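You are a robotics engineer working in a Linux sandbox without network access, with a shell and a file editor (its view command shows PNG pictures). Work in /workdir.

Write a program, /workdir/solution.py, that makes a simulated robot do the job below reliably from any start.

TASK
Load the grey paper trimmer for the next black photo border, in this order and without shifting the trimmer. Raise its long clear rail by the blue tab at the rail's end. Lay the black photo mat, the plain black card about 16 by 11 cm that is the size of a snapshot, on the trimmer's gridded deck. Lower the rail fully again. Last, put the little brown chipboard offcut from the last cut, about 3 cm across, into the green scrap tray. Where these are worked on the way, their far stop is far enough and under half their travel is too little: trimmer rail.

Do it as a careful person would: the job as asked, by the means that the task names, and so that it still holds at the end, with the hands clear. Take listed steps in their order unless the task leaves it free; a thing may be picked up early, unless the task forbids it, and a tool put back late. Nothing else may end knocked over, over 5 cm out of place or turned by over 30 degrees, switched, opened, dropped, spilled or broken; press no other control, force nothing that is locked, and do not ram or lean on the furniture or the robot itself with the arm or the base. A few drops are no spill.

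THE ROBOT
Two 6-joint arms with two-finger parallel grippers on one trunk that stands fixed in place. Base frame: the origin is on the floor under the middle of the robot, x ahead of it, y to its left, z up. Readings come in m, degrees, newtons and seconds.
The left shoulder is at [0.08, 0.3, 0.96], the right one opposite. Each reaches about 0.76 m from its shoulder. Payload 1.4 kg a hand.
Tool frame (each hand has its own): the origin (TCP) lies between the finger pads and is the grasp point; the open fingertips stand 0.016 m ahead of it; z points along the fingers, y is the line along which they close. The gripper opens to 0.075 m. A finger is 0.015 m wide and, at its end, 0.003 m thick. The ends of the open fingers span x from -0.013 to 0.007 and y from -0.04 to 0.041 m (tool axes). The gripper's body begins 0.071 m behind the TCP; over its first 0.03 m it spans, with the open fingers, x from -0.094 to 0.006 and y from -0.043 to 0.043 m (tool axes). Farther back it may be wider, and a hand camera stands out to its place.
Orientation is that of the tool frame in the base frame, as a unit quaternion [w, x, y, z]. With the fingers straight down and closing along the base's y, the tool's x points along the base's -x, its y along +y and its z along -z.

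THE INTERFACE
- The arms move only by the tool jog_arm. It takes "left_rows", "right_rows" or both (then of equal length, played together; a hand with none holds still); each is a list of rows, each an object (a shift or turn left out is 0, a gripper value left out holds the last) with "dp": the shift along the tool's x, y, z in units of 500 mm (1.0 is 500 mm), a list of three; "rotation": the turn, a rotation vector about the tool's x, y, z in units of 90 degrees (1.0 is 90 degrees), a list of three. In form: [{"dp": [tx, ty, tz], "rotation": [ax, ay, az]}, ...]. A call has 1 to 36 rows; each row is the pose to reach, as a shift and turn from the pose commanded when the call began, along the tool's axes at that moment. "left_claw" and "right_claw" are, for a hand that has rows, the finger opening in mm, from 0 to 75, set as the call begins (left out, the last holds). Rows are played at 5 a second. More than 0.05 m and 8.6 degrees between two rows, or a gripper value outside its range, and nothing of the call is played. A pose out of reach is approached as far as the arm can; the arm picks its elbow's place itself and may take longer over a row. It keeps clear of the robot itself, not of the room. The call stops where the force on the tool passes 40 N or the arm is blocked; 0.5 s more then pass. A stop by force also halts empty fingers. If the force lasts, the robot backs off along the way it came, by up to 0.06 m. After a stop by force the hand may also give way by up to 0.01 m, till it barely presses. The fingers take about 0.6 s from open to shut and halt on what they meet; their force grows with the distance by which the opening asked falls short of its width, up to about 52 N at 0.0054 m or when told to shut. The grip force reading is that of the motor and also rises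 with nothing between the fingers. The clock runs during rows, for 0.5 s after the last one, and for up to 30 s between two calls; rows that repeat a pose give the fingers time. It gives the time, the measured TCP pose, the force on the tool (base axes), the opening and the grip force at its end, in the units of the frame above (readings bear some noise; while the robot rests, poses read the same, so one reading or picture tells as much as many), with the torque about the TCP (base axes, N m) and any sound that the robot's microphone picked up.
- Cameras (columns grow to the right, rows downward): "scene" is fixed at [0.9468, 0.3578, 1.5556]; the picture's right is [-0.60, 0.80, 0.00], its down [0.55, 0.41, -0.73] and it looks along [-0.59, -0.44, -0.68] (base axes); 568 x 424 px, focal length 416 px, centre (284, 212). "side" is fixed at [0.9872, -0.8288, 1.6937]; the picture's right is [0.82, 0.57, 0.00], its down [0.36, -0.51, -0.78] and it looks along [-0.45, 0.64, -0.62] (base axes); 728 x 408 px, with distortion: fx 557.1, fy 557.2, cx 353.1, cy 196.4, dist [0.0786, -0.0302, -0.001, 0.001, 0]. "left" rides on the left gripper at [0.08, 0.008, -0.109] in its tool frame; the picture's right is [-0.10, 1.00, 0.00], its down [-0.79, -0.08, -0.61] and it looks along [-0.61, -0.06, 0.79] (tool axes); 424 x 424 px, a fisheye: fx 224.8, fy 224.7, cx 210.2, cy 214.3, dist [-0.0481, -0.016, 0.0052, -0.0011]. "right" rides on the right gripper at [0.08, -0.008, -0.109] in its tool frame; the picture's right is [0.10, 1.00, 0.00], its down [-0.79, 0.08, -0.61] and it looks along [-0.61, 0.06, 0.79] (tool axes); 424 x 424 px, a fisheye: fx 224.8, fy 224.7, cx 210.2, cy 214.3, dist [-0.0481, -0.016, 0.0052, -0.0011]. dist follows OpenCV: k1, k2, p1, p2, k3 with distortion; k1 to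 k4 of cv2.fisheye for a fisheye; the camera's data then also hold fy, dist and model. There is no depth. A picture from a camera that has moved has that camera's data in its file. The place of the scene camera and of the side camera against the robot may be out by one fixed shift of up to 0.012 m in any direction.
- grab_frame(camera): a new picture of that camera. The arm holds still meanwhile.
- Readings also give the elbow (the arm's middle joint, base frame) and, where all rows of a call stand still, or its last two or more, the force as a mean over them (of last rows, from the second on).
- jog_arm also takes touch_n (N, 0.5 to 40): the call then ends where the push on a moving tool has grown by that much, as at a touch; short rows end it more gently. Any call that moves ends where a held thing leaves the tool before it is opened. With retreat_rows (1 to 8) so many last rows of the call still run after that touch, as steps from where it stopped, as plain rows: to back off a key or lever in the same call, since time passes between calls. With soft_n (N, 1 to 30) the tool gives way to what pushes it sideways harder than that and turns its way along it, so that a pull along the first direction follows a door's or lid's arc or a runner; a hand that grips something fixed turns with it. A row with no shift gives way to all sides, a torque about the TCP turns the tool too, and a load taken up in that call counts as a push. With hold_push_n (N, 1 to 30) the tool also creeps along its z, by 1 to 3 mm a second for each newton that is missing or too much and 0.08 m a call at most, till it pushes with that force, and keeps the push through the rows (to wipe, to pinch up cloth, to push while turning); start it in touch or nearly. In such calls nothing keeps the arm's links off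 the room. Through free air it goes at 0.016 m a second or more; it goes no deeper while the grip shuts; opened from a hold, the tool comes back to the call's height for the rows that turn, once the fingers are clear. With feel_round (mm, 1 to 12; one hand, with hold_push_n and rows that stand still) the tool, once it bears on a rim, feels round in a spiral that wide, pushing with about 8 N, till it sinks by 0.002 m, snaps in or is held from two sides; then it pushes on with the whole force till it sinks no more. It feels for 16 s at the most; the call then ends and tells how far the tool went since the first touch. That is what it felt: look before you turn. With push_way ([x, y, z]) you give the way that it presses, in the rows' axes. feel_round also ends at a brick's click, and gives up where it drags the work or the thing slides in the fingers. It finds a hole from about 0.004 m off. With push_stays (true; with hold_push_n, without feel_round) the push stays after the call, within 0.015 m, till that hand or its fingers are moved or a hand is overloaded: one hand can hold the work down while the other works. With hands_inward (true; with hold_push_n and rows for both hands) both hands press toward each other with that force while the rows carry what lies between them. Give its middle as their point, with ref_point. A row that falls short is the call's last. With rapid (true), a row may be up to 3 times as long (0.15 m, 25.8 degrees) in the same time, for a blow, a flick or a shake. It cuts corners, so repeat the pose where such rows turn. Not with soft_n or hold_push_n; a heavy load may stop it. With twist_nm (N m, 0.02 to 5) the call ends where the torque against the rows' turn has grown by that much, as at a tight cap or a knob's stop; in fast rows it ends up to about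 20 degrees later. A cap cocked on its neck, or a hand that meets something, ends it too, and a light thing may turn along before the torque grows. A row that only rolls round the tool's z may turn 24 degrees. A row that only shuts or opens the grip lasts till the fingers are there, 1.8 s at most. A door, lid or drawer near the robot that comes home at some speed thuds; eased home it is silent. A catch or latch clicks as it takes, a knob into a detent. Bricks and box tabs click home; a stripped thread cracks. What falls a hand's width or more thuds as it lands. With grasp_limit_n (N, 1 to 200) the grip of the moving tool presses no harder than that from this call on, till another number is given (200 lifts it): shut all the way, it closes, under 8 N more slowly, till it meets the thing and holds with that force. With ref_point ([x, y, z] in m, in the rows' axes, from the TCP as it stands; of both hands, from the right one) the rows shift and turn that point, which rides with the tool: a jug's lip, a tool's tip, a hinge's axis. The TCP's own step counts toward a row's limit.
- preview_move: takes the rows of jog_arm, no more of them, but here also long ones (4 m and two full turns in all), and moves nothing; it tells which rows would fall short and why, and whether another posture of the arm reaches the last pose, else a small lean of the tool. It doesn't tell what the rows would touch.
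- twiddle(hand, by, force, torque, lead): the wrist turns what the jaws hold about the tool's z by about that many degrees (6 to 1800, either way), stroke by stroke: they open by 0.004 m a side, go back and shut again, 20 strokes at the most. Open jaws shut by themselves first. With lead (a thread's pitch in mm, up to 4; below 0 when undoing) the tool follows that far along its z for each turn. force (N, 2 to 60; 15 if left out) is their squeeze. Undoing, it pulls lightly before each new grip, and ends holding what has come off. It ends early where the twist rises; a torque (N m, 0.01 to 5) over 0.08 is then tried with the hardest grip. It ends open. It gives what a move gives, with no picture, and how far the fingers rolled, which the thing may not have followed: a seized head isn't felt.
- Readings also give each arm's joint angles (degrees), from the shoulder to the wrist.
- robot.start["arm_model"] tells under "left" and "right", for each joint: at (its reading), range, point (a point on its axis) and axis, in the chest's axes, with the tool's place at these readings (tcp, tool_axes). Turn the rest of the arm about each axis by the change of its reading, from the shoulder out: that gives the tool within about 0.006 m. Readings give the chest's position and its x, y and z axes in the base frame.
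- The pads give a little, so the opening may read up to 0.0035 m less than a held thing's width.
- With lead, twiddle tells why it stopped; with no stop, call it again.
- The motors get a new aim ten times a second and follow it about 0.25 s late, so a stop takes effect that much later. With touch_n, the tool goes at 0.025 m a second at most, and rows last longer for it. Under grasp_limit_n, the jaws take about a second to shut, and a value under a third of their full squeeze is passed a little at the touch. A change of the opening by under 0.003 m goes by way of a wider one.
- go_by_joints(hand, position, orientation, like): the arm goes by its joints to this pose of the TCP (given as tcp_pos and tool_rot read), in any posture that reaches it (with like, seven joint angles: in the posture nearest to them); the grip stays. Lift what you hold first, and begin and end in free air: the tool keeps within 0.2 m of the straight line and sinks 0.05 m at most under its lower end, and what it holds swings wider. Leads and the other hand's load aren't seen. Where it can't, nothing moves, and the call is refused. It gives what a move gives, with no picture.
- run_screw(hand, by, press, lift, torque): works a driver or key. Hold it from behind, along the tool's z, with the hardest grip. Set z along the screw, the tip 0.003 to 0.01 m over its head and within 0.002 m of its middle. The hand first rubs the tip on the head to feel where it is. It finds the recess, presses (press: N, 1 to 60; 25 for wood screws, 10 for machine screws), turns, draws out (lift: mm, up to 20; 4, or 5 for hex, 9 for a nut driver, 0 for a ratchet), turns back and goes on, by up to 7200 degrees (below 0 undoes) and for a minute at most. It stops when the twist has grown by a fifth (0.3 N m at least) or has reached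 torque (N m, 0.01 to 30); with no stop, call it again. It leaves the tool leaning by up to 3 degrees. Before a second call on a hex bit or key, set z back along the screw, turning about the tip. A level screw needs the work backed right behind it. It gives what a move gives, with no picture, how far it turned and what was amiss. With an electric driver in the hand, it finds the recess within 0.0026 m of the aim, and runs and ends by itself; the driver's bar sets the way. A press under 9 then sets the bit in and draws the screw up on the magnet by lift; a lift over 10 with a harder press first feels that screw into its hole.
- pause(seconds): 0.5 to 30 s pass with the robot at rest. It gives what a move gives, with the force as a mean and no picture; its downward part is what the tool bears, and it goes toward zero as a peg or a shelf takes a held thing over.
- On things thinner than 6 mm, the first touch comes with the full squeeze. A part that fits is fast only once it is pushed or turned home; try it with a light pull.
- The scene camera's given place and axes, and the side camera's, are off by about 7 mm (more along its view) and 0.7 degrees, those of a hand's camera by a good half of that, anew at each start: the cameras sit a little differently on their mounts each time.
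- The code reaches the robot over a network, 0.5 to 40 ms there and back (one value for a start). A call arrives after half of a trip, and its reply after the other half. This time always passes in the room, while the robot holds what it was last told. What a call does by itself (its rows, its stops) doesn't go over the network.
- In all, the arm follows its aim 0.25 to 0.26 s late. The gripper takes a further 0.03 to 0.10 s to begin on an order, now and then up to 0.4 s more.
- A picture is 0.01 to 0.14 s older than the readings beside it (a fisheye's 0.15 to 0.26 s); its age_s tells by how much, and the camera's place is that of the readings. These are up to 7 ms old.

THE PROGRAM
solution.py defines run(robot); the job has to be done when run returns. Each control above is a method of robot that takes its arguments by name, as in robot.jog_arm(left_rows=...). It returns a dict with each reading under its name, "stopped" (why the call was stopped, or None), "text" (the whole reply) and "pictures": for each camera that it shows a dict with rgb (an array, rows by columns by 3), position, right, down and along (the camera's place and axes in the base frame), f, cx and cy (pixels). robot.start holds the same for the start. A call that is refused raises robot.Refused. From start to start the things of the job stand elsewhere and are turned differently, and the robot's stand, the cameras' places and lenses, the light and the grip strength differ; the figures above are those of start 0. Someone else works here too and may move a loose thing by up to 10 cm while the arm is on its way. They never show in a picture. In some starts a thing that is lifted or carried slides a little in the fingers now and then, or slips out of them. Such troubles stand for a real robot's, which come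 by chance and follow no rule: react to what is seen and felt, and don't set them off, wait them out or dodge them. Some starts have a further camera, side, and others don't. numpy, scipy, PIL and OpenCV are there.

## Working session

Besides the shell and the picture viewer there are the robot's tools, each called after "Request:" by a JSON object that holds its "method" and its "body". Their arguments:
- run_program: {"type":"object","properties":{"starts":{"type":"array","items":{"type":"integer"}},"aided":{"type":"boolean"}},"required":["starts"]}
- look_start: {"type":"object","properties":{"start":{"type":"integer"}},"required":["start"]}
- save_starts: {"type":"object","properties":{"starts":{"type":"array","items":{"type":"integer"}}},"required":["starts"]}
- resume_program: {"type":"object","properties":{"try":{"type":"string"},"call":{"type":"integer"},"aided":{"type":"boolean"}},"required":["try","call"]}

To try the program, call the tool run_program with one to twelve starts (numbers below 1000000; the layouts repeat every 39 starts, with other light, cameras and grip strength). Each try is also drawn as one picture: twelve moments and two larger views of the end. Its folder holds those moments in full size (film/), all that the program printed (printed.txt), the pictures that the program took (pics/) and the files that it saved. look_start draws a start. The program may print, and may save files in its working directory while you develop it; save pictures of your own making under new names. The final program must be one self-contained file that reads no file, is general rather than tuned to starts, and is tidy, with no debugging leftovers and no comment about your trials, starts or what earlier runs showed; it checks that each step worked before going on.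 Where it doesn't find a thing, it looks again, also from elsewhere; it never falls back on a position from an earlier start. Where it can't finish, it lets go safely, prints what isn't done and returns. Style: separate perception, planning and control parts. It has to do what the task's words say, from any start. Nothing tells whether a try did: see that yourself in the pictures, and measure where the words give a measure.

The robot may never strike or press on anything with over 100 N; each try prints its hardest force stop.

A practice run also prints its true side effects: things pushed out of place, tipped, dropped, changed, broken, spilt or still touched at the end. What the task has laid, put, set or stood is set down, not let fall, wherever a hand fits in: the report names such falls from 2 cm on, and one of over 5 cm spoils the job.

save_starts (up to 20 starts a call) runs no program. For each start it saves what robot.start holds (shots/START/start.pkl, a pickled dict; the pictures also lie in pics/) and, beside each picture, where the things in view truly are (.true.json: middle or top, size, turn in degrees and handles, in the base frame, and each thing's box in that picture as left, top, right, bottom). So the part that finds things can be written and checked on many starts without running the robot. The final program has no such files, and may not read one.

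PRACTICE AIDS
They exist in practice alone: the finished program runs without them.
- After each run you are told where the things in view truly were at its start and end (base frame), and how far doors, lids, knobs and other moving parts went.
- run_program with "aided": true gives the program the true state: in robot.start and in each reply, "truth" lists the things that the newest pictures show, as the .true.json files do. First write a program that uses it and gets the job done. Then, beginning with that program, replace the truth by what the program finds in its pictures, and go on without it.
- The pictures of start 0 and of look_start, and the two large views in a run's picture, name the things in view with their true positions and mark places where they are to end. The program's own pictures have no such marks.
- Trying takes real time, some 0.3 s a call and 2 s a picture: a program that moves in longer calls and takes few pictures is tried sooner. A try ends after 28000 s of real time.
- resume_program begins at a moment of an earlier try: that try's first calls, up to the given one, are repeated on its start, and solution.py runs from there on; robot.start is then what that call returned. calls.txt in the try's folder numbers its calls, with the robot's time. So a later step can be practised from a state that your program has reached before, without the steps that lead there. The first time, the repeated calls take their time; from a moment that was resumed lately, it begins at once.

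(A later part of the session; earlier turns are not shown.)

```bash
cd /workdir && ls && cat build.sh && wc -l src/*.py && cat src/e_job.py
```

```text
build.sh
dev
pics
runs
shots
solution.py
src
start0
tmp
#!/bin/sh
# usage: build.sh [final] | build.sh [extra files placed before the harness]
cd /workdir
if [ "$1" = final ]; then cat src/[a-e]_*.py > solution.py; else cat src/[a-e]_*.py "$@" dev/harness.py > solution.py; fi
python -m py_compile solution.py && rm -rf __pycache__ && wc -l solution.py
  201 src/a_geometry.py
  605 src/b_perception.py
  458 src/c_planning.py
  105 src/d_control.py
  362 src/e_job.py
 1731 total


# ======================================================================================
# Job
# ======================================================================================

LANDMARKS = ("trimmer", "mat", "edge", "fingers")


def required(result, complaint):
    if not result:
        raise Setback(complaint)
    return result


class Worker:
    """The robot at the table: its arms, its cameras and what it knows."""

    def __init__(self, robot):
        self.robot, self.world = robot, World(robot.start)
        self.arms = {side: Arm(robot, side, self.world.kinematics[side]) for side in SIDES}
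        self.arm, self.idle_arm = self.arms["left"], self.arms["right"]
        self.fixed_cameras = [name for name in robot.start["pictures"] if name not in SIDES]
        self.troubles = (Setback, robot.Refused)
        self.foot = FINGERTIP  # the lowest point of what is held, in the tool frame

    def planner(self):
        return Planner(self.world, self.arm.side, self.idle_arm.state)

    def follow(self, path, speed, **options):
        required(self.arm.follow(path, speed, **options), "a move was cut short")

    def travel(self, q):
        """Go to a posture through free air."""
        path = self.planner().transit(self.arm.aim, q, self.arm.opening)
        self.follow(required(path, "the arm finds no free way"), 0.2)
        if not self.arm.in_step:
            self.arm.swing_to(q)

    def trace(self, goals, speed=0.06, **options):
        """Move along straight lines through the goals."""
        postures = self.planner().along(goals, self.arm.aim, tolerance=3 * TOLERANCE)
        required(postures, "a move is out of reach")
        self.follow([posture.q for posture in postures], speed, **options)

    def approach(self, start, goal):
        """Move to a goal accurately: stop on the way, and make up for the miss found there.
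        Gives the goal as it was amended."""
        halt = start.towards(goal, 0.6)
        self.trace([start, halt], 0.03)
        meant = self.planner().tool(self.arm.aim)
        miss = self.world.tool(self.arm.state)(goal.spot) - meant(goal.spot)
        goal = goal.amended(-0.8 * miss.clip(-0.005, 0.005))
        self.trace([halt, goal], 0.02)
        return goal

    def back_off(self):
        """Set down whatever is held, let go, and draw the hand back into free air."""
        def here(spot):
            tool = self.world.tool(self.arm.state)
            return Goal(tool(spot), tool.R, self.arm.opening, spot, (3, 3, 3), 0.003)

        def go(goal):
            self.arm.follow([self.planner().solve(goal, self.arm.aim, tether=1).q], 0.04)

        with contextlib.suppress(*self.troubles):
            self.arm.rest()
            if self.arm.holding:
                goal = here(self.foot)
                drop = goal.point[2] - self.world.ground(goal.point)[2] - TRAY_FLOOR
                go(goal.shifted(-max(drop, 0) * UP))
            if self.arm.opening > self.arm.commanded_opening:
                self.arm.grip(self.arm.opening + 0.014)
            goal = here(FINGERTIP)
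            go(goal.shifted(-0.04 * goal.R[:, 2]))
            go(here(FINGERTIP).shifted(0.03 * UP))

    def picture(self, camera):
        arm = self.arms.get(camera)
        view = View(camera, self.robot.grab_frame(camera=camera)["pictures"][camera],
                    arm and arm.state)
        self.world.place_camera(view)
        if arm:
            view.hide_own_gripper(self.world.mount(camera))
        for other in self.arms.values():
            if other is not arm:
                tool, hull = arm_hull(self.world, other.side, other.q, other.opening)
                view.spheres += [*zip(hull[:, :3], hull[:, 3]), (tool([-0.01, 0, -0.03]), 0.055)]
        return view

    def overview(self):
        return [self.picture(camera) for camera in self.fixed_cameras]

    def glance(self, names=LANDMARKS):
        """A picture from the hand as it stands, which also refines the estimate."""
        view = self.picture(self.arm.side)
        view.confirmed = self.world.absorb(view, names)
        return view

    def look_at(self, point, distance=0.25, lean=15 * DEG, roll=0.0):
        """Bring the hand camera to a point. Gives its view in a list, empty if out of reach."""
        planner = self.planner()
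        posture = planner.posture(look_goal(planner, point, distance, lean, roll))
        if not posture.feasible or not planner.transit(self.arm.aim, posture.q, self.arm.opening):
            return []
        self.travel(posture.q)
        if not self.arm.holding:
            self.arm.grip(WIDE_OPEN)
        return [self.glance()]

    def viewpoints(self, near):
        """Places to look at, all over the table within reach, beginning near a point."""
        steps = 0.13 * np.array(list(itertools.product(range(-5, 6), range(-5, 6), [0])))
        points = near + np.array(sorted(steps, key=np.linalg.norm)) @ self.world.pose("trimmer").R.T
        points[:, 2] = self.world.table_z
        reach = np.linalg.norm((points - self.arm.kinematics.points[0])[:, :2], axis=1)
        useful = (reach > 0.2) & (reach < 0.75)
        if "edge" in self.world.slots:
            useful &= self.world.pose("edge").local(points)[:, 1] > 0
        return [near, *points[1:][useful[1:]][:14]]


def survey(worker):
    """Find the things, and learn the arm's errors from pictures in varied postures."""
    world, views = worker.world, worker.overview()
    for arm in worker.arms.values():
        arm.swing_to(PARKED)
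    views += worker.overview()
    required(find_trimmer(world, views) or find_trimmer(world, [*map(worker.picture, SIDES)]),
             "the trimmer was not found")
    views = views[len(worker.fixed_cameras):]
    for spot, lean, roll in (([0, 0], 25, 0), ([-0.05, -0.1], 30, -60), ([-0.1, 0.05], 5, 60),
                             ([-0.1, 0.1], 40, 0), ([-0.1, 0], 0, 0)):
        views += worker.look_at(world.pose("trimmer")([*spot, 0]), 0.28, lean * DEG, roll * DEG)
    find_tray(world, views)
    find_mat(world, views)
    views += locate_mat(worker)
    required(find_table_edge(world, views), "the table's edge was not found")
    find_offcut(world, views[-1:], world.pose("mat").p, 0.2)


def locate_mat(worker):
    """Measure the mat from close by, searching for it if need be. Gives the view of it."""
    world = worker.world
    for point in worker.viewpoints(world.pose("mat" if "mat" in world.slots else "trimmer").p):
        views = worker.look_at(point, 0.25, 5 * DEG)
        seen = find_mat(world, views)
        if seen and np.linalg.norm(world.pose("mat").p - point) < 0.05:
            return views
        if seen or find_mat(world, views + worker.overview()):
            for roll in (0, 1, -1):
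                views = worker.look_at(world.pose("mat").p, 0.25, 5 * DEG, roll)
                if find_mat(world, views):
                    return views
    raise Setback("the mat was not found")


def locate_tray(worker):
    """Measure the tray from close by, searching for it if need be. Gives the views of it."""
    world = worker.world
    for point in worker.viewpoints((world.tray or world.pose("trimmer")).p):
        views = worker.look_at(point, 0.25, 5 * DEG) + worker.overview()
        if find_tray(world, views):
            if np.linalg.norm(world.tray.p - point) > 0.05:
                views += worker.look_at(world.tray.p, 0.25, 5 * DEG)
                find_tray(world, views)
            return views
    raise Setback("the tray was not found")


def locate_offcut(worker):
    """Search the table for the offcut, and check each likely place from close by."""
    world, rejected = worker.world, []
    for point in worker.viewpoints((world.offcut or world.tray).p):
        views = worker.look_at(point, 0.23)
        for likeness, pose in offcut_candidates(world, views, point, 0.22, count=3):
            if likeness < 0.025 or any(np.linalg.norm(pose.p - other) < 0.015 for other in rejected):
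                continue
            close = [view for roll in (-0.6, 0.6) for view in worker.look_at(pose.p, 0.2, 10 * DEG, roll)]
            if find_offcut(world, close, pose.p):
                return
            rejected.append(pose.p)
    raise Setback("the offcut was not found")


def locate_rail(worker):
    """Measure the trimmer's place and the rail's angle, looking first where the tab should be."""
    world = worker.world
    world.loosen("trimmer", [0.002, 0.002, 0.01, 0, 0.002])
    worker.look_at(world.pose("trimmer")([0, -0.05, 0]), 0.27, 25 * DEG)
    expected = world.rail_angle
    for angle in (expected, 0, RAIL_TRAVEL, 0.75 * RAIL_TRAVEL):
        way_in = plan_swing(world.pose("trimmer"), angle, RAIL_TRAVEL - angle)[0]
        worker.travel(worker.planner().posture(way_in[0].shifted(-0.02 * world.pose("trimmer").R[:, 0])).q)
        found = measure_rail(world, [worker.glance(), *worker.overview()])
        if found is not None:
            world.rail_angle = found.clip(0, RAIL_TRAVEL) if found > 0.8 * DEG else 0.0
            return world.rail_angle
    raise Setback("the rail's tab was not found")


def turn_rail(worker, end):
    world, arm, start = worker.world, worker.arm, worker.world.rail_angle
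    way_in = plan_swing(world.pose("trimmer"), start, end)[0]
    worker.travel(worker.planner().posture(way_in[0]).q)
    arm.grip(WIDE_OPEN if start > UPRIGHT else TAB_OPENING)
    worker.trace(way_in[:-1])
    worker.glance()
    way_in, swing, way_out = plan_swing(world.pose("trimmer"), start, end)
    world.rail_angle = None
    try:
        at_tab = worker.approach(*way_in[-2:])
        arm.grip(TAB_OPENING)
        worker.trace([at_tab, *swing], 0.08)
        if end > UPRIGHT:
            arm.grip(2 * TAB_OPENING)
        worker.trace([swing[-1], *way_out], 0.05)
    finally:
        world.rail_angle = end


def slide_mat(worker, slide, press):
    world, goals = worker.world, slide.goals
    worker.travel(slide.q)
    if "mat" not in worker.glance().confirmed:
        was = world.pose("mat")
        find_mat(world, [worker.glance(), *worker.overview()])
        required(np.linalg.norm(world.pose("mat").p - was.p) < 0.015, "the mat has been moved")
    worker.arm.grip(0, 10)
    worker.trace([goals[0].shifted(HOVER), goals[0]], 0.04)
    worker.trace(goals[:1], press=press)
    world.expect_mat(slide.target)
    worker.trace(goals, 0.04, press=press)
    worker.trace([goals[-1], goals[-1].shifted(HOVER)], 0.15)


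def pinch_mat(worker, pinch):
    arm, (above, before, around) = worker.arm, pinch.way_in
    arm.grip(around.opening)
    worker.travel(pinch.q)
    worker.glance()
    worker.trace([above, before], 0.05)
    worker.glance()
    worker.world.loosen("mat", [0.005, 0.005, 0.05])
    amendment = worker.approach(before, around).point - around.point
    arm.grip(pinch.stages[0].opening, 30)
    for stage in pinch.stages[1:]:
        worker.trace([stage.amended(amendment)], **arm.claw(stage.opening, 30))
    arm.rest()
    required(arm.holding, "the fingers missed the mat")
    required(arm.opening < 0.004, "the fingers caught more than the mat")


def carry_mat(worker, held):
    arm = worker.arm
    worker.foot = far_side(held)
    carry = required(plan_carry(worker.planner(), arm.aim, held, 1.5), "the deck is out of reach")
    worker.follow(carry.path, 0.06)
    required(arm.holding, "the mat slipped out of the fingers")
    worker.world.expect_mat(carry.target)
    touching = worker.approach(carry.over, carry.release[0])
    arm.grip(RELEASE_OPENING)
    worker.trace([touching, *carry.release[1:]], 0.05)


def mat_lies_on_deck(worker):
    locate_mat(worker)
    corners = worker.world.pose("mat")(centred_rectangle(MAT_SIZE))
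    return outside(worker.world.pose("trimmer").local(corners), DECK_X, (DECK_Y[0], 0.135)).max() < -0.008


def advance_mat(worker):
    """Do the next thing that brings the mat nearer to its place on the deck."""
    planner = worker.planner()
    if slide := plan_slide_on_deck(planner):
        slide_mat(worker, slide, 1.5)
    elif pinch := plan_pinch(planner, worker.world.pose("mat")):
        pinch_mat(worker, pinch)
        carry_mat(worker, pinch.held)
    else:
        slide_mat(worker, required(plan_slide_to_edge(planner), "the mat cannot be slid to the edge"), 2.5)


def offcut_lies_in_tray(worker):
    return find_offcut_in_tray(worker.world, locate_tray(worker))


def pick_offcut(worker):
    world, arm = worker.world, worker.arm
    locate_offcut(worker)
    was, pick = world.offcut, required(plan_pick(worker.planner()), "the offcut is out of reach")
    worker.travel(pick.q)
    required(find_offcut(world, [worker.glance()], was.p, least=0.02)
             and np.linalg.norm(world.offcut.p - was.p) < 0.005
             and abs(wrapped(world.offcut.yaw - was.yaw, np.pi)) < 12 * DEG, "the offcut has been moved")
    arm.grip(pick.goal.opening)
    goal = pick.goal._replace(point=world.offcut.p)
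    goal = worker.approach(goal.shifted(HOVER), goal)
    worker.trace([goal], press=1.5)
    worker.glance([])
    worker.foot = FINGERTIP
    arm.grip(0, 10)
    required(arm.holding, "the fingers missed the offcut")
    worker.trace([goal, pick.goal.shifted(HOVER)], 0.05)
    required(arm.holding, "the offcut slipped out of the fingers")


def bin_offcut(worker):
    world, arm = worker.world, worker.arm
    pick_offcut(worker)
    for _ in range(3):
        was = world.tray
        here, above, down = required(plan_drop(worker.planner(), arm.aim), "the tray is out of reach")
        worker.trace([here, above])
        if not find_tray(world, [worker.glance(), *worker.overview()]):
            locate_tray(worker)
        elif np.linalg.norm(world.tray.p - was.p) < 0.012:
            worker.trace([above, down], 0.03)
            required(arm.holding, "the offcut slipped out of the fingers")
            arm.grip(arm.opening + 0.01)
            worker.trace([down, above], 0.05)
            return
    raise Setback("the tray has been moved")


STEPS = (
    ("raise the rail", lambda worker: locate_rail(worker) > RAIL_TRAVEL - 6 * DEG,
     lambda worker: turn_rail(worker, RAIL_TRAVEL), 4),
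    ("lay the mat on the deck", mat_lies_on_deck, advance_mat, 12),
    ("lower the rail", lambda worker: locate_rail(worker) == 0, lambda worker: turn_rail(worker, 0.0), 4),
    ("put the offcut into the tray", offcut_lies_in_tray, bin_offcut, 8),
)


def accomplish(worker, is_done, act, tries):
    """Look and act in turn until the pictures show that the step is done."""
    trouble = Setback("it did not succeed")
    for tries_left in range(tries, -1, -1):
        try:
            if is_done(worker):
                return
            if tries_left:
                act(worker)
        except (Setback, worker.robot.Refused) as error:
            log("SETBACK", error)
            trouble = error
            worker.back_off()
    raise trouble


def run(robot):
    worker, remaining = Worker(robot), list(STEPS)
    try:
        survey(worker)
        while remaining:
            accomplish(worker, *remaining[0][1:])
            remaining.pop(0)
        worker.travel(PARKED)
    except (Setback, robot.Refused) as error:
        for name, *_ in remaining:
            print(f"Not done: {name}")
        print(f"Stopped because {error}")
```

```bash
cd /workdir && cat src/d_control.py
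```

```text
# ======================================================================================
# Control
# ======================================================================================

class Arm:
    """Drives one arm along paths in joint space, making up for the joints' friction."""

    STIFFNESS = np.array([80, 80, 80, 10, 10, 10])
    FRICTION = np.array([0.28, 0.35, 0.25, 0.03, 0.045, 0.05])
    SIGNS_OF_SHORTFALL = ("commanded pose is now", "out of reach")

    def __init__(self, robot, side, kinematics):
        self.robot, self.side, self.kinematics = robot, side, kinematics
        self.note(robot.start)
        self.aim = self.command = self.q
        self.commanded_pose, self.commanded_opening = read_pose(robot.start, side), WIDE_OPEN
        self.in_step = True  # whether the robot's own command is known exactly

    def note(self, reading):
        q = np.radians(reading[self.side + "_joint angles"])[Kinematics.MOVING]
        tool, _, jacobian = self.kinematics.chain(q)
        J, miss = jacobian[:3], reading[self.side + "_tcp_pos"] - tool.p
        self.q = q + J.T @ np.linalg.solve(J @ J.T + 0.02 * np.eye(3), miss)
        self.opening = reading[self.side + "_grip_width"]

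    @property
    def state(self):
        return ArmState(self.side, self.q, np.tanh((self.q - self.command) / 0.002), self.opening)

    def friction_lag(self, q):
        """How far each joint trails its command while it moves."""
        load = np.abs(self.kinematics.weight_torques(*self.kinematics.chain(q)))
        return (self.FRICTION + 0.065 * load) / self.STIFFNESS

    def swing_to(self, q):
        """Let the robot find its own way to a posture in free air."""
        pose = self.kinematics.forward(q)
        x, y, z, w = Rotation.from_matrix(pose.R).as_quat().tolist()
        reply = self.robot.go_by_joints(hand=self.side, position=pose.p.tolist(),
                                        orientation=[w, x, y, z],
                                        like=np.degrees(np.insert(q, 2, 0)).tolist())
        self.aim, self.in_step = q, True
        return self.conclude(reply, q)

    def conclude(self, reply, command):
        """Take in the reply to a move. Tells whether the move ran to its end."""
        self.note(reply)
        if reply["stopped"] or any(sign in reply["text"] for sign in self.SIGNS_OF_SHORTFALL):
            self.aim = self.command = self.q
            self.commanded_pose, self.in_step = read_pose(reply, self.side), False
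            return False
        self.command, self.commanded_pose = command, self.kinematics.forward(command)
        return True

    def play(self, commands, **options):
        for first in range(0, len(commands), 36):
            batch, origin = commands[first:first + 36], self.commanded_pose.inverse()
            steps = [origin @ self.kinematics.forward(q) for q in batch]
            rows = [{"dp": (step.p / 0.5).tolist(),
                     "rotation": (turn_vector(step.R) / (np.pi / 2)).tolist()} for step in steps]
            if not self.conclude(self.robot.jog_arm(**{self.side + "_rows": rows}, **options), batch[-1]):
                return False
        return True

    @property
    def holding(self):
        return self.commanded_opening == 0 and self.opening > 0.0006

    def claw(self, opening, force=200):
        """The options of a move that also sets the fingers."""
        self.commanded_opening = opening
        return {self.side + "_claw": float(1000 * min(opening, WIDE_OPEN)), "grasp_limit_n": force}

    def grip(self, opening, force=200):
        if opening != self.commanded_opening:
            self.play([self.command] * 6, **self.claw(opening, force))

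    def rest(self):
        self.note(self.robot.pause(seconds=1.0))

    def timed(self, waypoints, speed):
        """The path from the present aim as one posture a row, easing in and out."""
        knots = np.array([self.aim, *waypoints])
        fine = np.vstack([np.linspace(a, b, 8) for a, b in zip(knots, knots[1:])])
        poses = [self.kinematics.forward(q) for q in fine]
        twists = np.array([a.twist_to(b) for a, b in zip(poses, poses[1:])])
        rows = np.max([np.linalg.norm(twists[:, :3], axis=1) / (0.2 * speed),
                       np.linalg.norm(twists[:, 3:], axis=1) / min(1.2 * speed, 5 * DEG),
                       np.abs(np.diff(fine, axis=0)).max(1) / (6 * DEG)], axis=0)
        clock = np.r_[0, np.cumsum(rows + 1e-9)]
        pace = np.r_[0.5, np.ones(int(clock[-1])), 0.5, 0.2]
        times = np.cumsum(pace) / pace.sum() * clock[-1]
        return np.column_stack([np.interp(times, clock, column) for column in fine.T])

    def follow(self, waypoints, speed=0.13, press=0.0, **options):
        """Go through the postures, the fingertips pressing down with `press` newtons."""
        lead, commands = self.command - self.aim, []
        for q in self.timed(waypoints, speed):
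            lag = self.friction_lag(q)
            lead = (lead.clip(-lag, lag) + 12 * (q - self.aim)).clip(-lag, lag)
            commands.append(q + lead - press * self.kinematics.chain(q)[2][2] / self.STIFFNESS)
            self.aim = q
        return self.play(commands + commands[-1:], **options)
```

```bash
cd /workdir && cat src/c_planning.py
```

```text
# ======================================================================================
# Planning
# ======================================================================================

TOLERANCE = 0.0015
HOVER = 0.048 * UP
OVERHANG, CARRY_HEIGHT = 0.037, 0.016
TAB_OPENING, RELEASE_OPENING = 0.028, 0.036
UPRIGHT = 45 * DEG


class Goal(namedtuple("Goal", "point R opening spot firmness margin",
                      defaults=(FINGERTIP, (20, 20, 20), 0.008))):
    """The tool's `spot` is to be at `point`. Each of its axes is drawn towards that of R
    with its own firmness, and all but the fingers' ends keep `margin` from everything."""

    def shifted(self, shift):
        return self._replace(point=self.point + shift)

    def amended(self, shift):
        """The goal to aim at where the arm is known to miss by the opposite of this shift."""
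        return self._replace(point=self.point + shift, margin=self.margin - np.linalg.norm(shift))

    def towards(self, other, share):
        swing = turn(share * turn_vector(other.R @ self.R.T))
        return other._replace(point=self.point + share * (other.point - self.point),
                              spot=self.spot + share * (other.spot - self.spot), R=swing @ self.R)


class Posture(namedtuple("Posture", "q cost miss")):
    """Joints for a goal, how far they turn the tool from it, and how far they miss it."""

    @property
    def feasible(self):
        return self.miss < TOLERANCE


def shares(steps):
    """The ends of equal parts of a way, of which there are a few more than `steps`."""
    return np.linspace(0, 1, int(steps) + 2)[1:]


def box(pose, xs, ys, zs):
    return pose @ Pose(np.mean([xs, ys, zs], axis=1)), np.ptp([xs, ys, zs], axis=1) / 2


def arm_hull(world, side, q, opening):
    """The tool's pose, and spheres (x, y, z, radius) round the arm from the fingers' ends,
    which come first, to the elbow."""
    tool, joints = world.corrected(side, q)
    half = opening / 2
    paired = [[0.002, half + 0.002, 0.014, 0.003], [-0.006, half + 0.005, -0.02, 0.012],
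              [-0.024, half + 0.006, -0.021, 0.008], [-0.043, half + 0.009, -0.04, 0.011],
              [-0.063, half + 0.012, -0.054, 0.014], [-0.081, half + 0.013, -0.061, 0.017],
              *([x, half + 0.027, -0.06, 0.005] for x in (0.002, -0.02, -0.042)),
              *([x, 0.032, -0.082, 0.013] for x in (-0.005, -0.044, -0.083))]
    middle = [[0.088, world.mounts[side].p[1], -0.12, 0.019], [0.04, 0, -0.12, 0.012],
              [-0.07, 0, -0.095, 0.025], [-0.043, 0, -0.12, 0.037], [-0.043, 0, -0.165, 0.037]]
    hand = np.array([[x, sign * y, z, r] for x, y, z, r in paired for sign in (1, -1)] + middle)
    hand[:, :3] = tool(hand[:, :3])
    wrist_motor = 1.8 * joints[4] - 0.8 * hand[-1, :3]
    links = np.vstack([wrist_motor, np.linspace(joints[3], joints[2], 5)])
    return tool, np.vstack([hand, np.c_[links, np.full(6, 0.043)]])


class Planner:
    """Postures and paths for one arm, among the things as they are known now."""

    # How far the joints keep from their limits, and the elbow from being straight.
    LOW_MARGIN, HIGH_MARGIN = np.radians([[4, 4, 24, 3, 10, 3], [4, 4, 6, 3, 10, 3]])
    BENT_ELBOW = 45 * DEG
    STRICTNESS = 2000
    # Among the gaps from obstacles to spheres: those from the things to the fingers' ends.
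    WORKING_GAPS = np.s_[3:, :4]

    def __init__(self, world, side, other):
        self.world, self.side, self.kinematics = world, side, world.kinematics[side]
        self.low = self.kinematics.low + self.LOW_MARGIN
        self.high = self.kinematics.high - self.HIGH_MARGIN
        self.other_arm = arm_hull(world, other.side, other.q, other.opening)[1]
        poses, halves = zip(*self.obstacles())
        self.centres = np.array([pose.p for pose in poses])[:, None]
        self.axes, self.halves = np.array([pose.R for pose in poses]), np.array(halves)[:, None]

    def obstacles(self):
        world = self.world
        yield box(Pose(np.zeros(3)), *zip(BEAM_LOW + 0.004, BEAM_HIGH - 0.004))
        for kinematics in world.kinematics.values():
            yield box(Pose(kinematics.points[0]), (-0.05, 0.05), (-0.05, 0.05), (-0.06, 0.08))
        if "edge" in world.slots:
            yield box(world.pose("edge"), (-2, 2), (0, 2), (-0.2, 0))
        else:
            yield box(Pose(world.table_z * UP), (-2, 2), (-2, 2), (-0.2, 0))
        if "trimmer" in world.slots:
            trimmer = world.pose("trimmer")
            yield box(trimmer, BASE_X, BASE_Y, (-DECK_HEIGHT, 0))
            yield box(trimmer, BASE_X, (0.13, BASE_Y[1]), (0, 0.015))
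            if world.rail_angle is not None:
                yield box(rail_pose(trimmer, world.rail_angle), RAIL_X, (TAB_Y[0], HINGE[1]), TAB_Z)
        if world.tray:
            for side, wall in itertools.product((-1, 1), (0, 1)):
                extent = spans(TRAY_SIZE)
                extent[wall] = side * (TRAY_SIZE[wall] / 2 - np.array([0, 0.003]))
                yield box(world.tray, *extent, (0, TRAY_HEIGHT))

    def tool(self, q):
        return self.world.corrected(self.side, q)[0]

    def gaps(self, q, opening, in_air=False):
        """The tool's pose and the free distance round each sphere of the arm. Unless the
        hand is to be in the air, the fingers' ends only have to avoid the robot itself."""
        tool, hull = arm_hull(self.world, self.side, q, opening)
        beyond = np.abs((hull[:, :3] - self.centres) @ self.axes) - self.halves
        to_boxes = np.linalg.norm(beyond.clip(0), axis=-1) + beyond.max(-1).clip(None, 0)
        if not in_air:
            to_boxes[self.WORKING_GAPS] = np.inf
        to_arm = (np.linalg.norm(hull[:, :3] - self.other_arm[:, None, :3], axis=-1)
                  - self.other_arm[:, 3:] - 0.03)
        return tool, np.minimum(to_boxes.min(0), to_arm.min(0)) - hull[:, 3]

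    def azimuth(self, point):
        x, y, _ = point - self.kinematics.points[0]
        return np.arctan2(y, x)

    def leaning(self, point, lean, roll=0.0):
        """The tool pointing down at a point, leaning away from the shoulder and rolled."""
        bearing = self.azimuth(point)
        pointing = np.sin(lean) * heading(bearing) - np.cos(lean) * UP
        return tool_axes(pointing, heading(bearing + np.pi / 2)) @ turn(roll * UP)

    def solve(self, goal, seed, tether=0.2):
        """The posture that meets the goal best while it is drawn towards `seed`."""
        def faults(q):
            tool, gaps = self.gaps(q, goal.opening)
            musts = np.r_[tool(goal.spot) - goal.point, (goal.margin - gaps).clip(0)]
            wishes = ((tool.R - goal.R) * goal.firmness).ravel()
            return self.STRICTNESS * musts, wishes, np.r_[tether * (q - seed), 5 * max(self.BENT_ELBOW - q[2], 0)]

        q = least_squares(lambda q: np.concatenate(faults(q)),
                          np.clip(seed, self.low + 1e-4, self.high - 1e-4),
                          bounds=(self.low, self.high), xtol=1e-4, ftol=1e-4, max_nfev=60).x
        musts, wishes, _ = faults(q)
        return Posture(q, wishes @ wishes, np.abs(musts).max() / self.STRICTNESS)

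    def posture(self, goal):
        """The best posture for the goal, whatever the arm's present one."""
        pose, seeds = Pose(goal.point - goal.R @ goal.spot, goal.R), []
        swivel = self.kinematics.axes[0, 2] * self.azimuth(pose([0, 0, -0.17]))
        for wrist in (0.9, -0.3):
            guess = np.array([swivel, 0.6, 1.5, wrist, np.pi / 2, 0])
            seeds.append(self.kinematics.inverse(pose, guess, self.low, self.high))
        return self.solve(goal, min(seeds, key=lambda seed: seed[1])[0])

    def along(self, goals, seed, step=0.02, tolerance=TOLERANCE):
        """Postures along straight lines through the goals, or None where that cannot be done."""
        line = goals[:1]
        for start, end in zip(goals, goals[1:]):
            size = max(np.linalg.norm(end.point - start.point),
                       0.12 * np.linalg.norm(turn_vector(end.R @ start.R.T)))
            line += [start.towards(end, share) for share in shares(size / step)]
        postures = [self.solve(line[0], seed)]
        for start, end in zip(line, line[1:]):
            if postures[-1].miss > tolerance:
                return None
            q = postures[-1].q
            reached = self.solve(end, q)
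            # Near the wrist's singularity the joints go far, and would stray from the line.
            postures += [self.solve(start.towards(end, share), q + share * (reached.q - q), 3)
                         for share in shares(np.abs(reached.q - q).max() / (14 * step))[:-1]]
            postures.append(reached)
        return postures if max(posture.miss for posture in postures) < tolerance else None

    def transit(self, start, end, opening):
        """Waypoints in joint space from one posture to another through free air."""
        def room(q):
            return self.gaps(q, opening, in_air=True)[1]

        needed = np.minimum(np.minimum(room(start), room(end)) - 0.003, 0.035)

        def clear(a, b):
            steps = np.linspace(a, b, int(np.abs(b - a).max() / 0.04) + 2)
            return all((room(q) > needed).all() for q in steps[::-1])

        rng = np.random.default_rng(0)
        for spread in np.linspace(0, 0.8, 400):
            via = np.clip((start + end) / 2 + spread * rng.normal(size=6), self.low, self.high)
            if clear(start, via) and clear(end, via):
                return [via, end]
        return None


def look_goal(planner, point, distance, lean, roll):
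    """The hand camera looking past the fingers at a point."""
    spot = planner.world.mounts[planner.side](distance * unit([0, -0.25, 1]))
    return Goal(point, planner.leaning(point, lean, roll), WIDE_OPEN, spot, (5, 5, 5), 0.04)


def rail_goal(trimmer, angle, finger):
    """The tab between the fingers, which come from the deck's side, and against the lower
    finger (-1) or the upper (1). There is so much play that they cannot drag the trimmer."""
    rail = rail_pose(trimmer, angle)
    dip = np.interp(angle, [3 * DEG, 40 * DEG], [27 * DEG, 8 * DEG])
    inward = np.interp(angle, np.radians([4, 12, 70, 95]), [0.007, 0.01, 0.01, 0.015])
    point = rail([TAB_X[0], TAB_Y[0] + inward, np.interp(finger, [-1, 1], TAB_Z)])
    return Goal(point, rail.R @ tool_axes([np.cos(dip), 0.12, -np.sin(dip)], UP), TAB_OPENING,
                FINGERTIP + [0, finger * TAB_OPENING / 2, -0.015], (2, 5, 2), 0.006)


def plan_swing(trimmer, start, end):
    """Goals for turning the rail between two angles: the way in, the swing, the way out."""
    def finger(angle):
        # Near upright the rail has to be pulled down; lower, it sinks by its own weight.
        return -1 if end > start else np.interp(angle, [45 * DEG, 85 * DEG], [-1, 1])

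    def way_out(angle):
        loose = rail_goal(trimmer, angle - 1.2 * DEG, finger(angle))
        if angle > UPRIGHT:
            return [loose, loose.shifted(-0.075 * trimmer.R[:, 0])]
        rail = rail_pose(trimmer, angle)
        beside = loose.shifted(-0.03 * rail.R[:, 1])
        return [loose, beside, beside.shifted(0.06 * rail.R[:, 2])]

    angles = start + (end - start) * shares(abs(end - start) / (3 * DEG))
    return way_out(start)[::-1], [rail_goal(trimmer, a, finger(a)) for a in angles], way_out(end)


def sideways(bearing, dip, flip):
    """The tool pointing along a bearing and a little down, one finger over the other."""
    return tool_axes(np.cos(dip) * heading(bearing) - np.sin(dip) * UP, flip * UP)


Slide = namedtuple("Slide", "cost q goals target")


def plan_slide(planner, route, on_deck):
    """How shut fingertips can slide the mat through the poses of a route, or None."""
    trimmer, edge = planner.world.pose("trimmer"), planner.world.pose("edge")
    spots = itertools.product((0, 0.03, -0.03, 0.06, -0.06), (0, 0.038, -0.038), [0])
    best = None
    for spot, roll in itertools.product(sorted(spots, key=np.linalg.norm), (0, 1, -1)):
        if best and np.linalg.norm(spot) > best.cost:
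            break
        points = np.array([mat(spot) for mat in route])
        local = trimmer.local(points) * [1, 1, 0]
        if on_deck:
            points, supported = trimmer(local), outside(local, DECK_X, DECK_Y) < -0.003
        else:
            points[:, 2], supported = edge.p[2], outside(local, BASE_X, BASE_Y) > 0.03
        if not supported.all() or edge.local(points)[:, 1].min() < 0.012:
            continue
        first = Goal(points[0], planner.leaning(points[0], 0, roll), 0, FINGERTIP, (1, 1, 3), 0.015)
        posture = planner.posture(first)
        R = planner.tool(posture.q).R
        goals = [first._replace(point=point, R=turn((mat.yaw - route[0].yaw) * UP) @ R, firmness=(6, 6, 6))
                 for point, mat in zip(points, route)]
        if path := planner.along([goals[0].shifted(HOVER), *goals], posture.q, 0.05):
            cost = np.linalg.norm(spot) + 0.004 * (posture.cost + path[-1].cost)
            if not best or cost < best.cost:
                best = Slide(cost, path[0].q, goals, route[-1])
    return best


def plan_slide_on_deck(planner):
    """A slide that brings the mat square onto the deck, if some of it lies there already."""
    mat, trimmer = planner.world.pose("mat"), planner.world.pose("trimmer")
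    yaw = mat.yaw + wrapped(trimmer.yaw - mat.yaw, np.pi / 2)
    middle = trimmer([0, trimmer.local(mat.p)[1].clip(-0.04, 0.02), 0])
    return plan_slide(planner, [mat, Pose.flat(*middle[:2], yaw, middle[2])], True)


def route_clearance(world, route):
    """The least distance from the sliding mat to the other things, once it is under way."""
    others = [world.pose("trimmer")(outline(rectangle(BASE_X, BASE_Y), [DARKER] * 4).points)]
    if world.tray:
        others.append(world.tray(outline(centred_rectangle(TRAY_SIZE), [DARKER] * 4).points))
    if world.offcut:
        others.append(world.offcut(np.c_[OFFCUT_OUTLINE, np.zeros(4)]))
    steps = np.vstack([np.linspace([*a.p[:2], a.yaw], [*b.p[:2], a.yaw + wrapped(b.yaw - a.yaw)], 15)
                       for a, b in zip(route, route[1:])])
    gaps = [outside(Pose.flat(*step).local(np.vstack(others)), *spans(MAT_SIZE)).min() for step in steps]
    return min(gaps) - min(gaps[0] - 0.002, 0.006)


def plan_slide_to_edge(planner):
    """A slide past the other things to where the mat overhangs the table and can be pinched."""
    world = planner.world
    edge = world.pose("edge")
    mat = edge.inverse() @ world.pose("mat")
    (x, y, _), trimmer_x = mat.p, edge.local(world.pose("trimmer").p)[0]
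    away, square = np.sign(x - trimmer_x), mat.yaw - wrapped(mat.yaw, np.pi)
    end_y = MAT_SIZE[1] / 2 - OVERHANG
    for end_x in trimmer_x + away * np.array([0.21, 0.23, 0.25, 0.28]):
        wide_x = x + away * 0.04
        detours = ([], [(x, end_y)], [(end_x, y)], [(wide_x, y), (wide_x, end_y)])
        routes = [[edge @ mat, *(edge @ Pose.flat(*point, square) for point in [*vias, (end_x, end_y)])]
                  for vias in detours]
        routes = [route for route in routes if route_clearance(world, route) > 0]
        if routes and plan_pinch(planner, routes[0][-1]):
            for route in routes:
                if slide := plan_slide(planner, route, False):
                    return slide
    return None


def overhang(edge, mat, along):
    """How far the mat stands out over the table's edge at a place along that edge."""
    depths = np.arange(0, 0.12, 0.0005)
    points = mat.local(edge([[along, -depth, 0] for depth in depths]))
    return depths[outside(points, *spans(MAT_SIZE)) < 0].max(initial=0)


def wedge_goals(R, pivot, width, bite):
    """The stages in which the fingers shut on the mat's overhang. It stays wedged between the
    lower finger and the upper one's tip, and tilts up about its far side to lie along them."""
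    flip, incline = np.sign(R[2, 1]), np.arccos(abs(R[2, 1]))
    inward, goals = unit(flip * R[:, 1] * [1, 1, 0]), []
    for slope in np.linspace(0, incline, int(incline / (9 * DEG)) + 2):
        tilt = max(slope - 12 * DEG, slope / 3) + 1.5 * DEG
        gap = bite * np.sin(incline - slope) + 0.001
        goals.append(Goal(pivot + (width - bite) * (np.sin(tilt) * UP - np.cos(tilt) * inward), R,
                          gap, FINGERTIP + [0, flip * gap / 2, 0], (30, 30, 30), 0.01))
    return goals[:-1] + [goals[-1]._replace(opening=0)]


Pinch = namedtuple("Pinch", "q way_in stages held")


def plan_pinch(planner, mat):
    """How to take the overhanging mat, with the fingers as level as the room allows. Or None."""
    def awkwardness(choice):
        incline, slant, offset, flip = choice
        return incline + 0.5 * abs(slant) + 7 * abs(offset) - flip

    choices = itertools.product(np.radians([12, 24, 34, 43, 52, 60]), np.radians([0, 10, -20, 20]),
                                (0, 0.017, 0.033, -0.033), (1, -1))
    pinches = (try_pinch(planner, mat, *choice) for choice in sorted(choices, key=awkwardness))
    return next(filter(None, pinches), None)


def try_pinch(planner, mat, incline, slant, offset, flip):
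    """The pinch at `offset` along the table's edge from the mat's middle, if it can be done."""
    edge = planner.world.pose("edge")
    place = edge.local(mat.p)[0] + offset
    far = edge.local(mat(centred_rectangle(MAT_SIZE)))[:, 1].max()
    free = overhang(edge, mat, place)
    bite = min(0.03, (free - 0.007) / np.cos(incline) ** 2, free + 0.003)
    if bite < 0.019 / np.sqrt(np.cos(incline)):
        return None
    flat = sideways(edge.yaw + np.pi / 2 + slant, 0, flip)
    R = turn(-incline * edge.R[:, 0]) @ flat
    stages = wedge_goals(R, edge([place, far, 0]), far + free, bite)
    around = stages[0]._replace(opening=stages[0].opening + 0.03)
    before = around.shifted(-(bite * np.cos(incline) + 0.012) * R[:, 2])
    above = before.shifted(HOVER)._replace(firmness=(8, 4, 4))
    postures = [planner.posture(before)]
    for goal in (before, around, stages[0], stages[-1]):
        postures.append(planner.solve(goal, postures[-1].q))
        if not postures[-1].feasible or postures[-1].cost > 9:
            return None
    rising = planner.along([before, above], postures[0].q)
    rim = FINGERTIP - [0, 0, bite * (1 + np.cos(incline)) / 2]
    held = Pose(edge([place, -free, 0]) - flat @ rim, flat).inverse() @ mat
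    if rising and plan_carry(planner, postures[-1].q, held):
        return Pinch(rising[-1].q, [above, before, around], stages, held)
    return None


def release_goals(tip, bearing, flip):
    """Goals that let the mat's near side down at a point of the deck. The opened fingers
    tip up until it slides off the lower one, on which it would otherwise stay."""
    lower_tip = FINGERTIP - [0, flip * RELEASE_OPENING / 2, 0]
    opened, tipped = (Goal(tip + 0.007 * UP, sideways(bearing, dip * DEG, flip), RELEASE_OPENING,
                           lower_tip, firmness, 0.003)
                      for dip, firmness in ((30, (18, 6, 6)), (72, (4, 12, 2))))
    back = tipped.shifted(0.004 * UP - 0.015 * heading(bearing))
    return [opened, tipped, back, back.shifted(HOVER)._replace(firmness=(2, 5, 2))]


def far_side(held):
    """The middle of the held mat's far side, in the tool frame."""
    return np.r_[held.p[:2], held(centred_rectangle(MAT_SIZE))[:, 2].max()]


Carry = namedtuple("Carry", "path over release target")


def plan_carry(planner, q, held):
    """How to carry the mat, whose pose in the tool frame is `held`, low over the table
    and to let it down square on the deck. Or None."""
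    tool, trimmer = planner.tool(q), planner.world.pose("trimmer")
    flip = np.sign(tool.R[2, 1])
    bearing = tool.yaw - flip * np.pi / 2
    skew = (Pose(np.zeros(3), sideways(0, 0, flip)) @ held).yaw
    foot = far_side(held)

    def carried(point, bearing):
        return Goal(np.r_[point[:2], trimmer.p[2] + CARRY_HEIGHT], sideways(bearing, 13 * DEG, flip),
                    0, foot, (15, 3, 3), 0.01)

    def effort(choice):
        swing, nearer, leeway = choice
        return abs(swing) + 20 * nearer + 2 * leeway

    raised = carried(tool(foot), bearing)
    now = raised._replace(point=tool(foot), R=tool.R)
    swings = wrapped(trimmer.yaw - skew - bearing, np.pi / 2) + np.arange(-2, 3) * np.pi / 2
    for swing, nearer, leeway in sorted(itertools.product(swings, (0, 0.07), (1, 3)), key=effort):
        end, flat = bearing + swing, sideways(bearing + swing, 0, flip)
        target = Pose(trimmer([0, -nearer, 0]), turn((end + skew) * UP))
        # The mat goes a little farther as it slides off the finger.
        laid = Pose(target.p - flat @ held.p - 0.014 * heading(end), flat)
        release = release_goals(laid(FINGERTIP) - 0.009 * heading(end), end, flip)
        if any(planner.posture(goal).cost > 8 * leeway for goal in release[:2]):
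            continue
        over = carried(laid(foot), end)
        midway = carried((raised.point + over.point) / 2, bearing + swing / 2)
        path = planner.along([now, raised, midway, over], q)
        lowering = path and planner.along([over, release[0]], path[-1].q)
        if (lowering and max(posture.cost for posture in path) < 20 + 5 * leeway
                and lowering[-1].cost < 4 * leeway and planner.along(release, lowering[-1].q, 0.04)):
            dip = np.arcsin(-planner.tool(lowering[-1].q).R[2, 2])
            touching = release[0].shifted(0.08 * max(dip - 30 * DEG, 0) * UP)
            return Carry([posture.q for posture in path], over, [touching, *release], target)
    return None


Pick = namedtuple("Pick", "cost q goal")


def plan_pick(planner):
    """The best way to set both fingertips on the table, one on each side of the offcut."""
    offcut, picks = planner.world.offcut, []
    for (normal, width), flip, slant in itertools.product(OFFCUT_GRIPS, (0, np.pi), (0, -0.25, 0.25)):
        R = tool_axes(-UP, heading(offcut.yaw + normal + flip + slant))
        goal = Goal(offcut.p, R, width + 0.013 + 0.012 * abs(slant), FINGERTIP, (0, 120, 2), 0.01)
        posture = planner.posture(goal)
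        above = planner.solve(goal.shifted(HOVER), posture.q)
        if posture.feasible and above.feasible and posture.cost < 6:
            tips = planner.gaps(planner.solve(goal.shifted(0.012 * UP), posture.q).q, goal.opening, True)[1]
            cost = posture.cost + 80 * width + 4 * abs(slant) + 600 * max(0.008 - tips.min(), 0)
            picks.append(Pick(cost, above.q, goal))
    return min(picks, key=lambda pick: pick.cost, default=None)


def plan_drop(planner, q):
    """Goals that take the held offcut over the tray's wall and down to its floor. Or None."""
    tray, tool = planner.world.tray, planner.tool(q)
    here = Goal(tool(FINGERTIP), tool.R, 0.025, FINGERTIP, (1, 3, 3), 0.008)
    nearer = -heading(planner.azimuth(tray.p)) @ tray.R * np.r_[TRAY_SIZE / 2 - 0.03, 0]
    for shift in (0, 0.5, 1, -0.5, -1):
        floor = tray(shift * nearer + (TRAY_FLOOR + 0.006) * UP)
        swing = turn((planner.azimuth(floor) - planner.azimuth(here.point)) * UP)
        down = here._replace(point=floor, R=swing @ tool.R)
        goals = [here, down.shifted(HOVER - (floor - tray.p) * UP), down]
        if planner.along(goals, q, 0.04):
            return goals
    return None
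```

```bash
cd /workdir && cat dev/harness.py; cat tmp/lg.sh; cat tmp/ed.py
```

```text
# ---------------------------------------------------------------- dev harness
import pickle as _pk, time as _time, traceback as _tb, sys as _sys, copy as _copy
np.set_printoptions(suppress=True, linewidth=200, precision=1)
_LOG = open("log.txt", "w"); _S = dict(n=0, t=0, truth={}, views=[], worker=None)
def log(*a): print(f"[{_S['n']:3d} {_S['t']:5.0f}]", *a, file=_LOG, flush=True)
def _where():
    f = _sys._getframe(2); names = []
    while f and f.f_code.co_name != "run": names.append(f.f_code.co_name); f = f.f_back
    return ">".join(n for n in names[::-1] if n not in ("play", "go", "_w", "<listcomp>", "follow", "accomplish", "<lambda>", "advance_mat", "mat_lies_on_deck", "offcut_lies_in_tray"))[-40:]
class _Robot:
    def __init__(s, r): s.r = r; s.start = r.start; s.Refused = r.Refused
    def __getattr__(s, name):
        def _w(**kw):
            out = getattr(s.r, name)(**kw); _S['n'] += 1; _S['t'] = out.get('t', _S['t']); _S['last'] = out
            if name == "grab_frame": _S['pic'] = out['pictures'][kw['camera']]
            if name == "grab_frame" and out.get('truth'):
                for t in out['truth']:
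                    if t['name'] in ("trimmer rail", "black photo mat", "chipboard offcut", "trimmer deck", "green scrap tray"):
                        d = {k: t[k] for k in ("centre", "top", "now", "yaw", "top_z", "tilt") if k in t and not (k == "centre" and "now" in t)}
                        if 'own_corners' in t:
                            c = np.array(t['own_corners']); d['yaw'] = round(float(np.degrees(np.arctan2(*(c[1]-c[0])[1::-1])))); d['cz'] = [round((z-0.76)*1000) for z in c[:, 2].tolist()]
                        if _S['truth'].get(t['name']) != d: _S['truth'][t['name']] = d; log("   TRUE", t['name'], d)
            return out
        return _w
_conclude = Arm.conclude
def _c(self, reply, command):
    aim = self.aim; ok = _conclude(self, reply, command); W = _S['worker'].world
    e = (self.kinematics.forward(self.q)(FINGERTIP) - self.kinematics.forward(aim)(FINGERTIP)) * 1e3
    tip = W.tool(self.state)(FINGERTIP)
    if "trimmer" in W.slots: T = W.pose("trimmer"); T = Pose.flat(*T.p[:2], T.yaw, W.table_z); tip = T.local(tip); e = e @ T.R
    log(_where(), self.side[0], "tip", tip * 1e3, "miss", e, "F", reply[self.side + "_force"], "w", round(self.opening * 1e3, 1), reply[self.side + "_grip_force"], "" if ok else "STOP " + str(reply["stopped"] or reply["text"][:300]))
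    return ok
Arm.conclude = _c
_absorb = World.absorb
def _a(self, view, names):
    b = view.on_hand and "trimmer" in self.slots and self.pose("trimmer").local(self.tool(view.arm)(FINGERTIP))
    r = _absorb(self, view, names)
    log("   absorb", view.name, "".join(n[0] for n in names), "->", "".join(n[0] for n in r), "" if b is False else (self.pose("trimmer").local(self.tool(view.arm)(FINGERTIP)) - b) * 1e3)
    return r
World.absorb = _a
_picture = Worker.picture
def _p(self, camera):
    v = _picture(self, camera); W = self.world
    _S['views'].append(dict(n=_S['n'], where=_where(), name=camera, pic=_S['pic'], arm=v.arm and tuple(v.arm), spheres=v.spheres, truth=dict(_S['truth']),
        world={k: (("P", x.p, x.R) if isinstance(x, Pose) else _copy.deepcopy(x)) for k, x in vars(W).items() if k not in ("kinematics", "mounts")}))
    return v
Worker.picture = _p
_init = Worker.__init__
def _i(self, robot): _init(self, robot); _S['worker'] = self
Worker.__init__ = _i
def _fmt(r):
    if isinstance(r, Pose):
        T = _S['worker'].world.pose("trimmer"); return f"P{T.local(r.p)[:2]*1e3} {(r.yaw-T.yaw)/DEG:.0f}"
    if isinstance(r, Goal): return f"G{-np.degrees(np.arcsin(r.R[2,2])):.0f}"
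    if isinstance(r, (tuple, list)) and len(r) > 5: return _fmt(r[:1]) + f"..{len(r)}"
    if isinstance(r, (tuple, list)) and len(r) < 6: return "(" + ", ".join(map(_fmt, r)) + ")"
    if isinstance(r, (float, np.floating)): return f"{r:.3f}"
    return str(r)[:40].replace("\n", "")
def _spy(name):
    f = globals()[name]
    def _w(*a, **k):
        t0 = _time.process_time(); r = f(*a, **k); log("  ", name, "=>", _fmt(r), f"{_time.process_time()-t0:.1f}s"); return r
    globals()[name] = _w
for _n in [n for n in list(globals()) if n.startswith(("find_", "measure_", "plan_", "offcut_cand")) and n not in ("plan_swing", "plan_slide", "find_offcut")]: _spy(_n)
_run = run
def run(robot):
    t0 = _time.process_time()
    try: _run(_Robot(robot))
    except Exception: log(_tb.format_exc()); print(_tb.format_exc()[-600:])
    log("END cpu", round(_time.process_time() - t0))
    _pk.dump(dict(start={k: v for k, v in robot.start.items()}, views=_S['views']), open("views.pkl", "wb"))
#!/bin/sh
# lg.sh RUNDIR from to
awk -v a=$2 -v b=$3 '{n=substr($0,2,3)+0; if ((n>=a && n<=b) || $0 !~ /^\[/) print}' /workdir/runs/$1/log.txt | sed -e 's/  */ /g' -e "s/'//g" -e 's/\[ /[/g' | cut -c1-${4:-150}
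def sub(p, a, b, new):
    p='/workdir/src/'+F[p]; s=open(p).read(); i=s.index(a); j=s.index(b,i) if b else len(s)
    open(p,'w').write(s[:i]+new+s[j:])
def rep(p, a, b):
    p='/workdir/src/'+F[p]; s=open(p).read(); assert s.count(a)==1,(a,s.count(a)); open(p,'w').write(s.replace(a,b))
F=dict(a='a_geometry.py',b='b_perception.py',c='c_planning.py',d='d_control.py',e='e_job.py')
```

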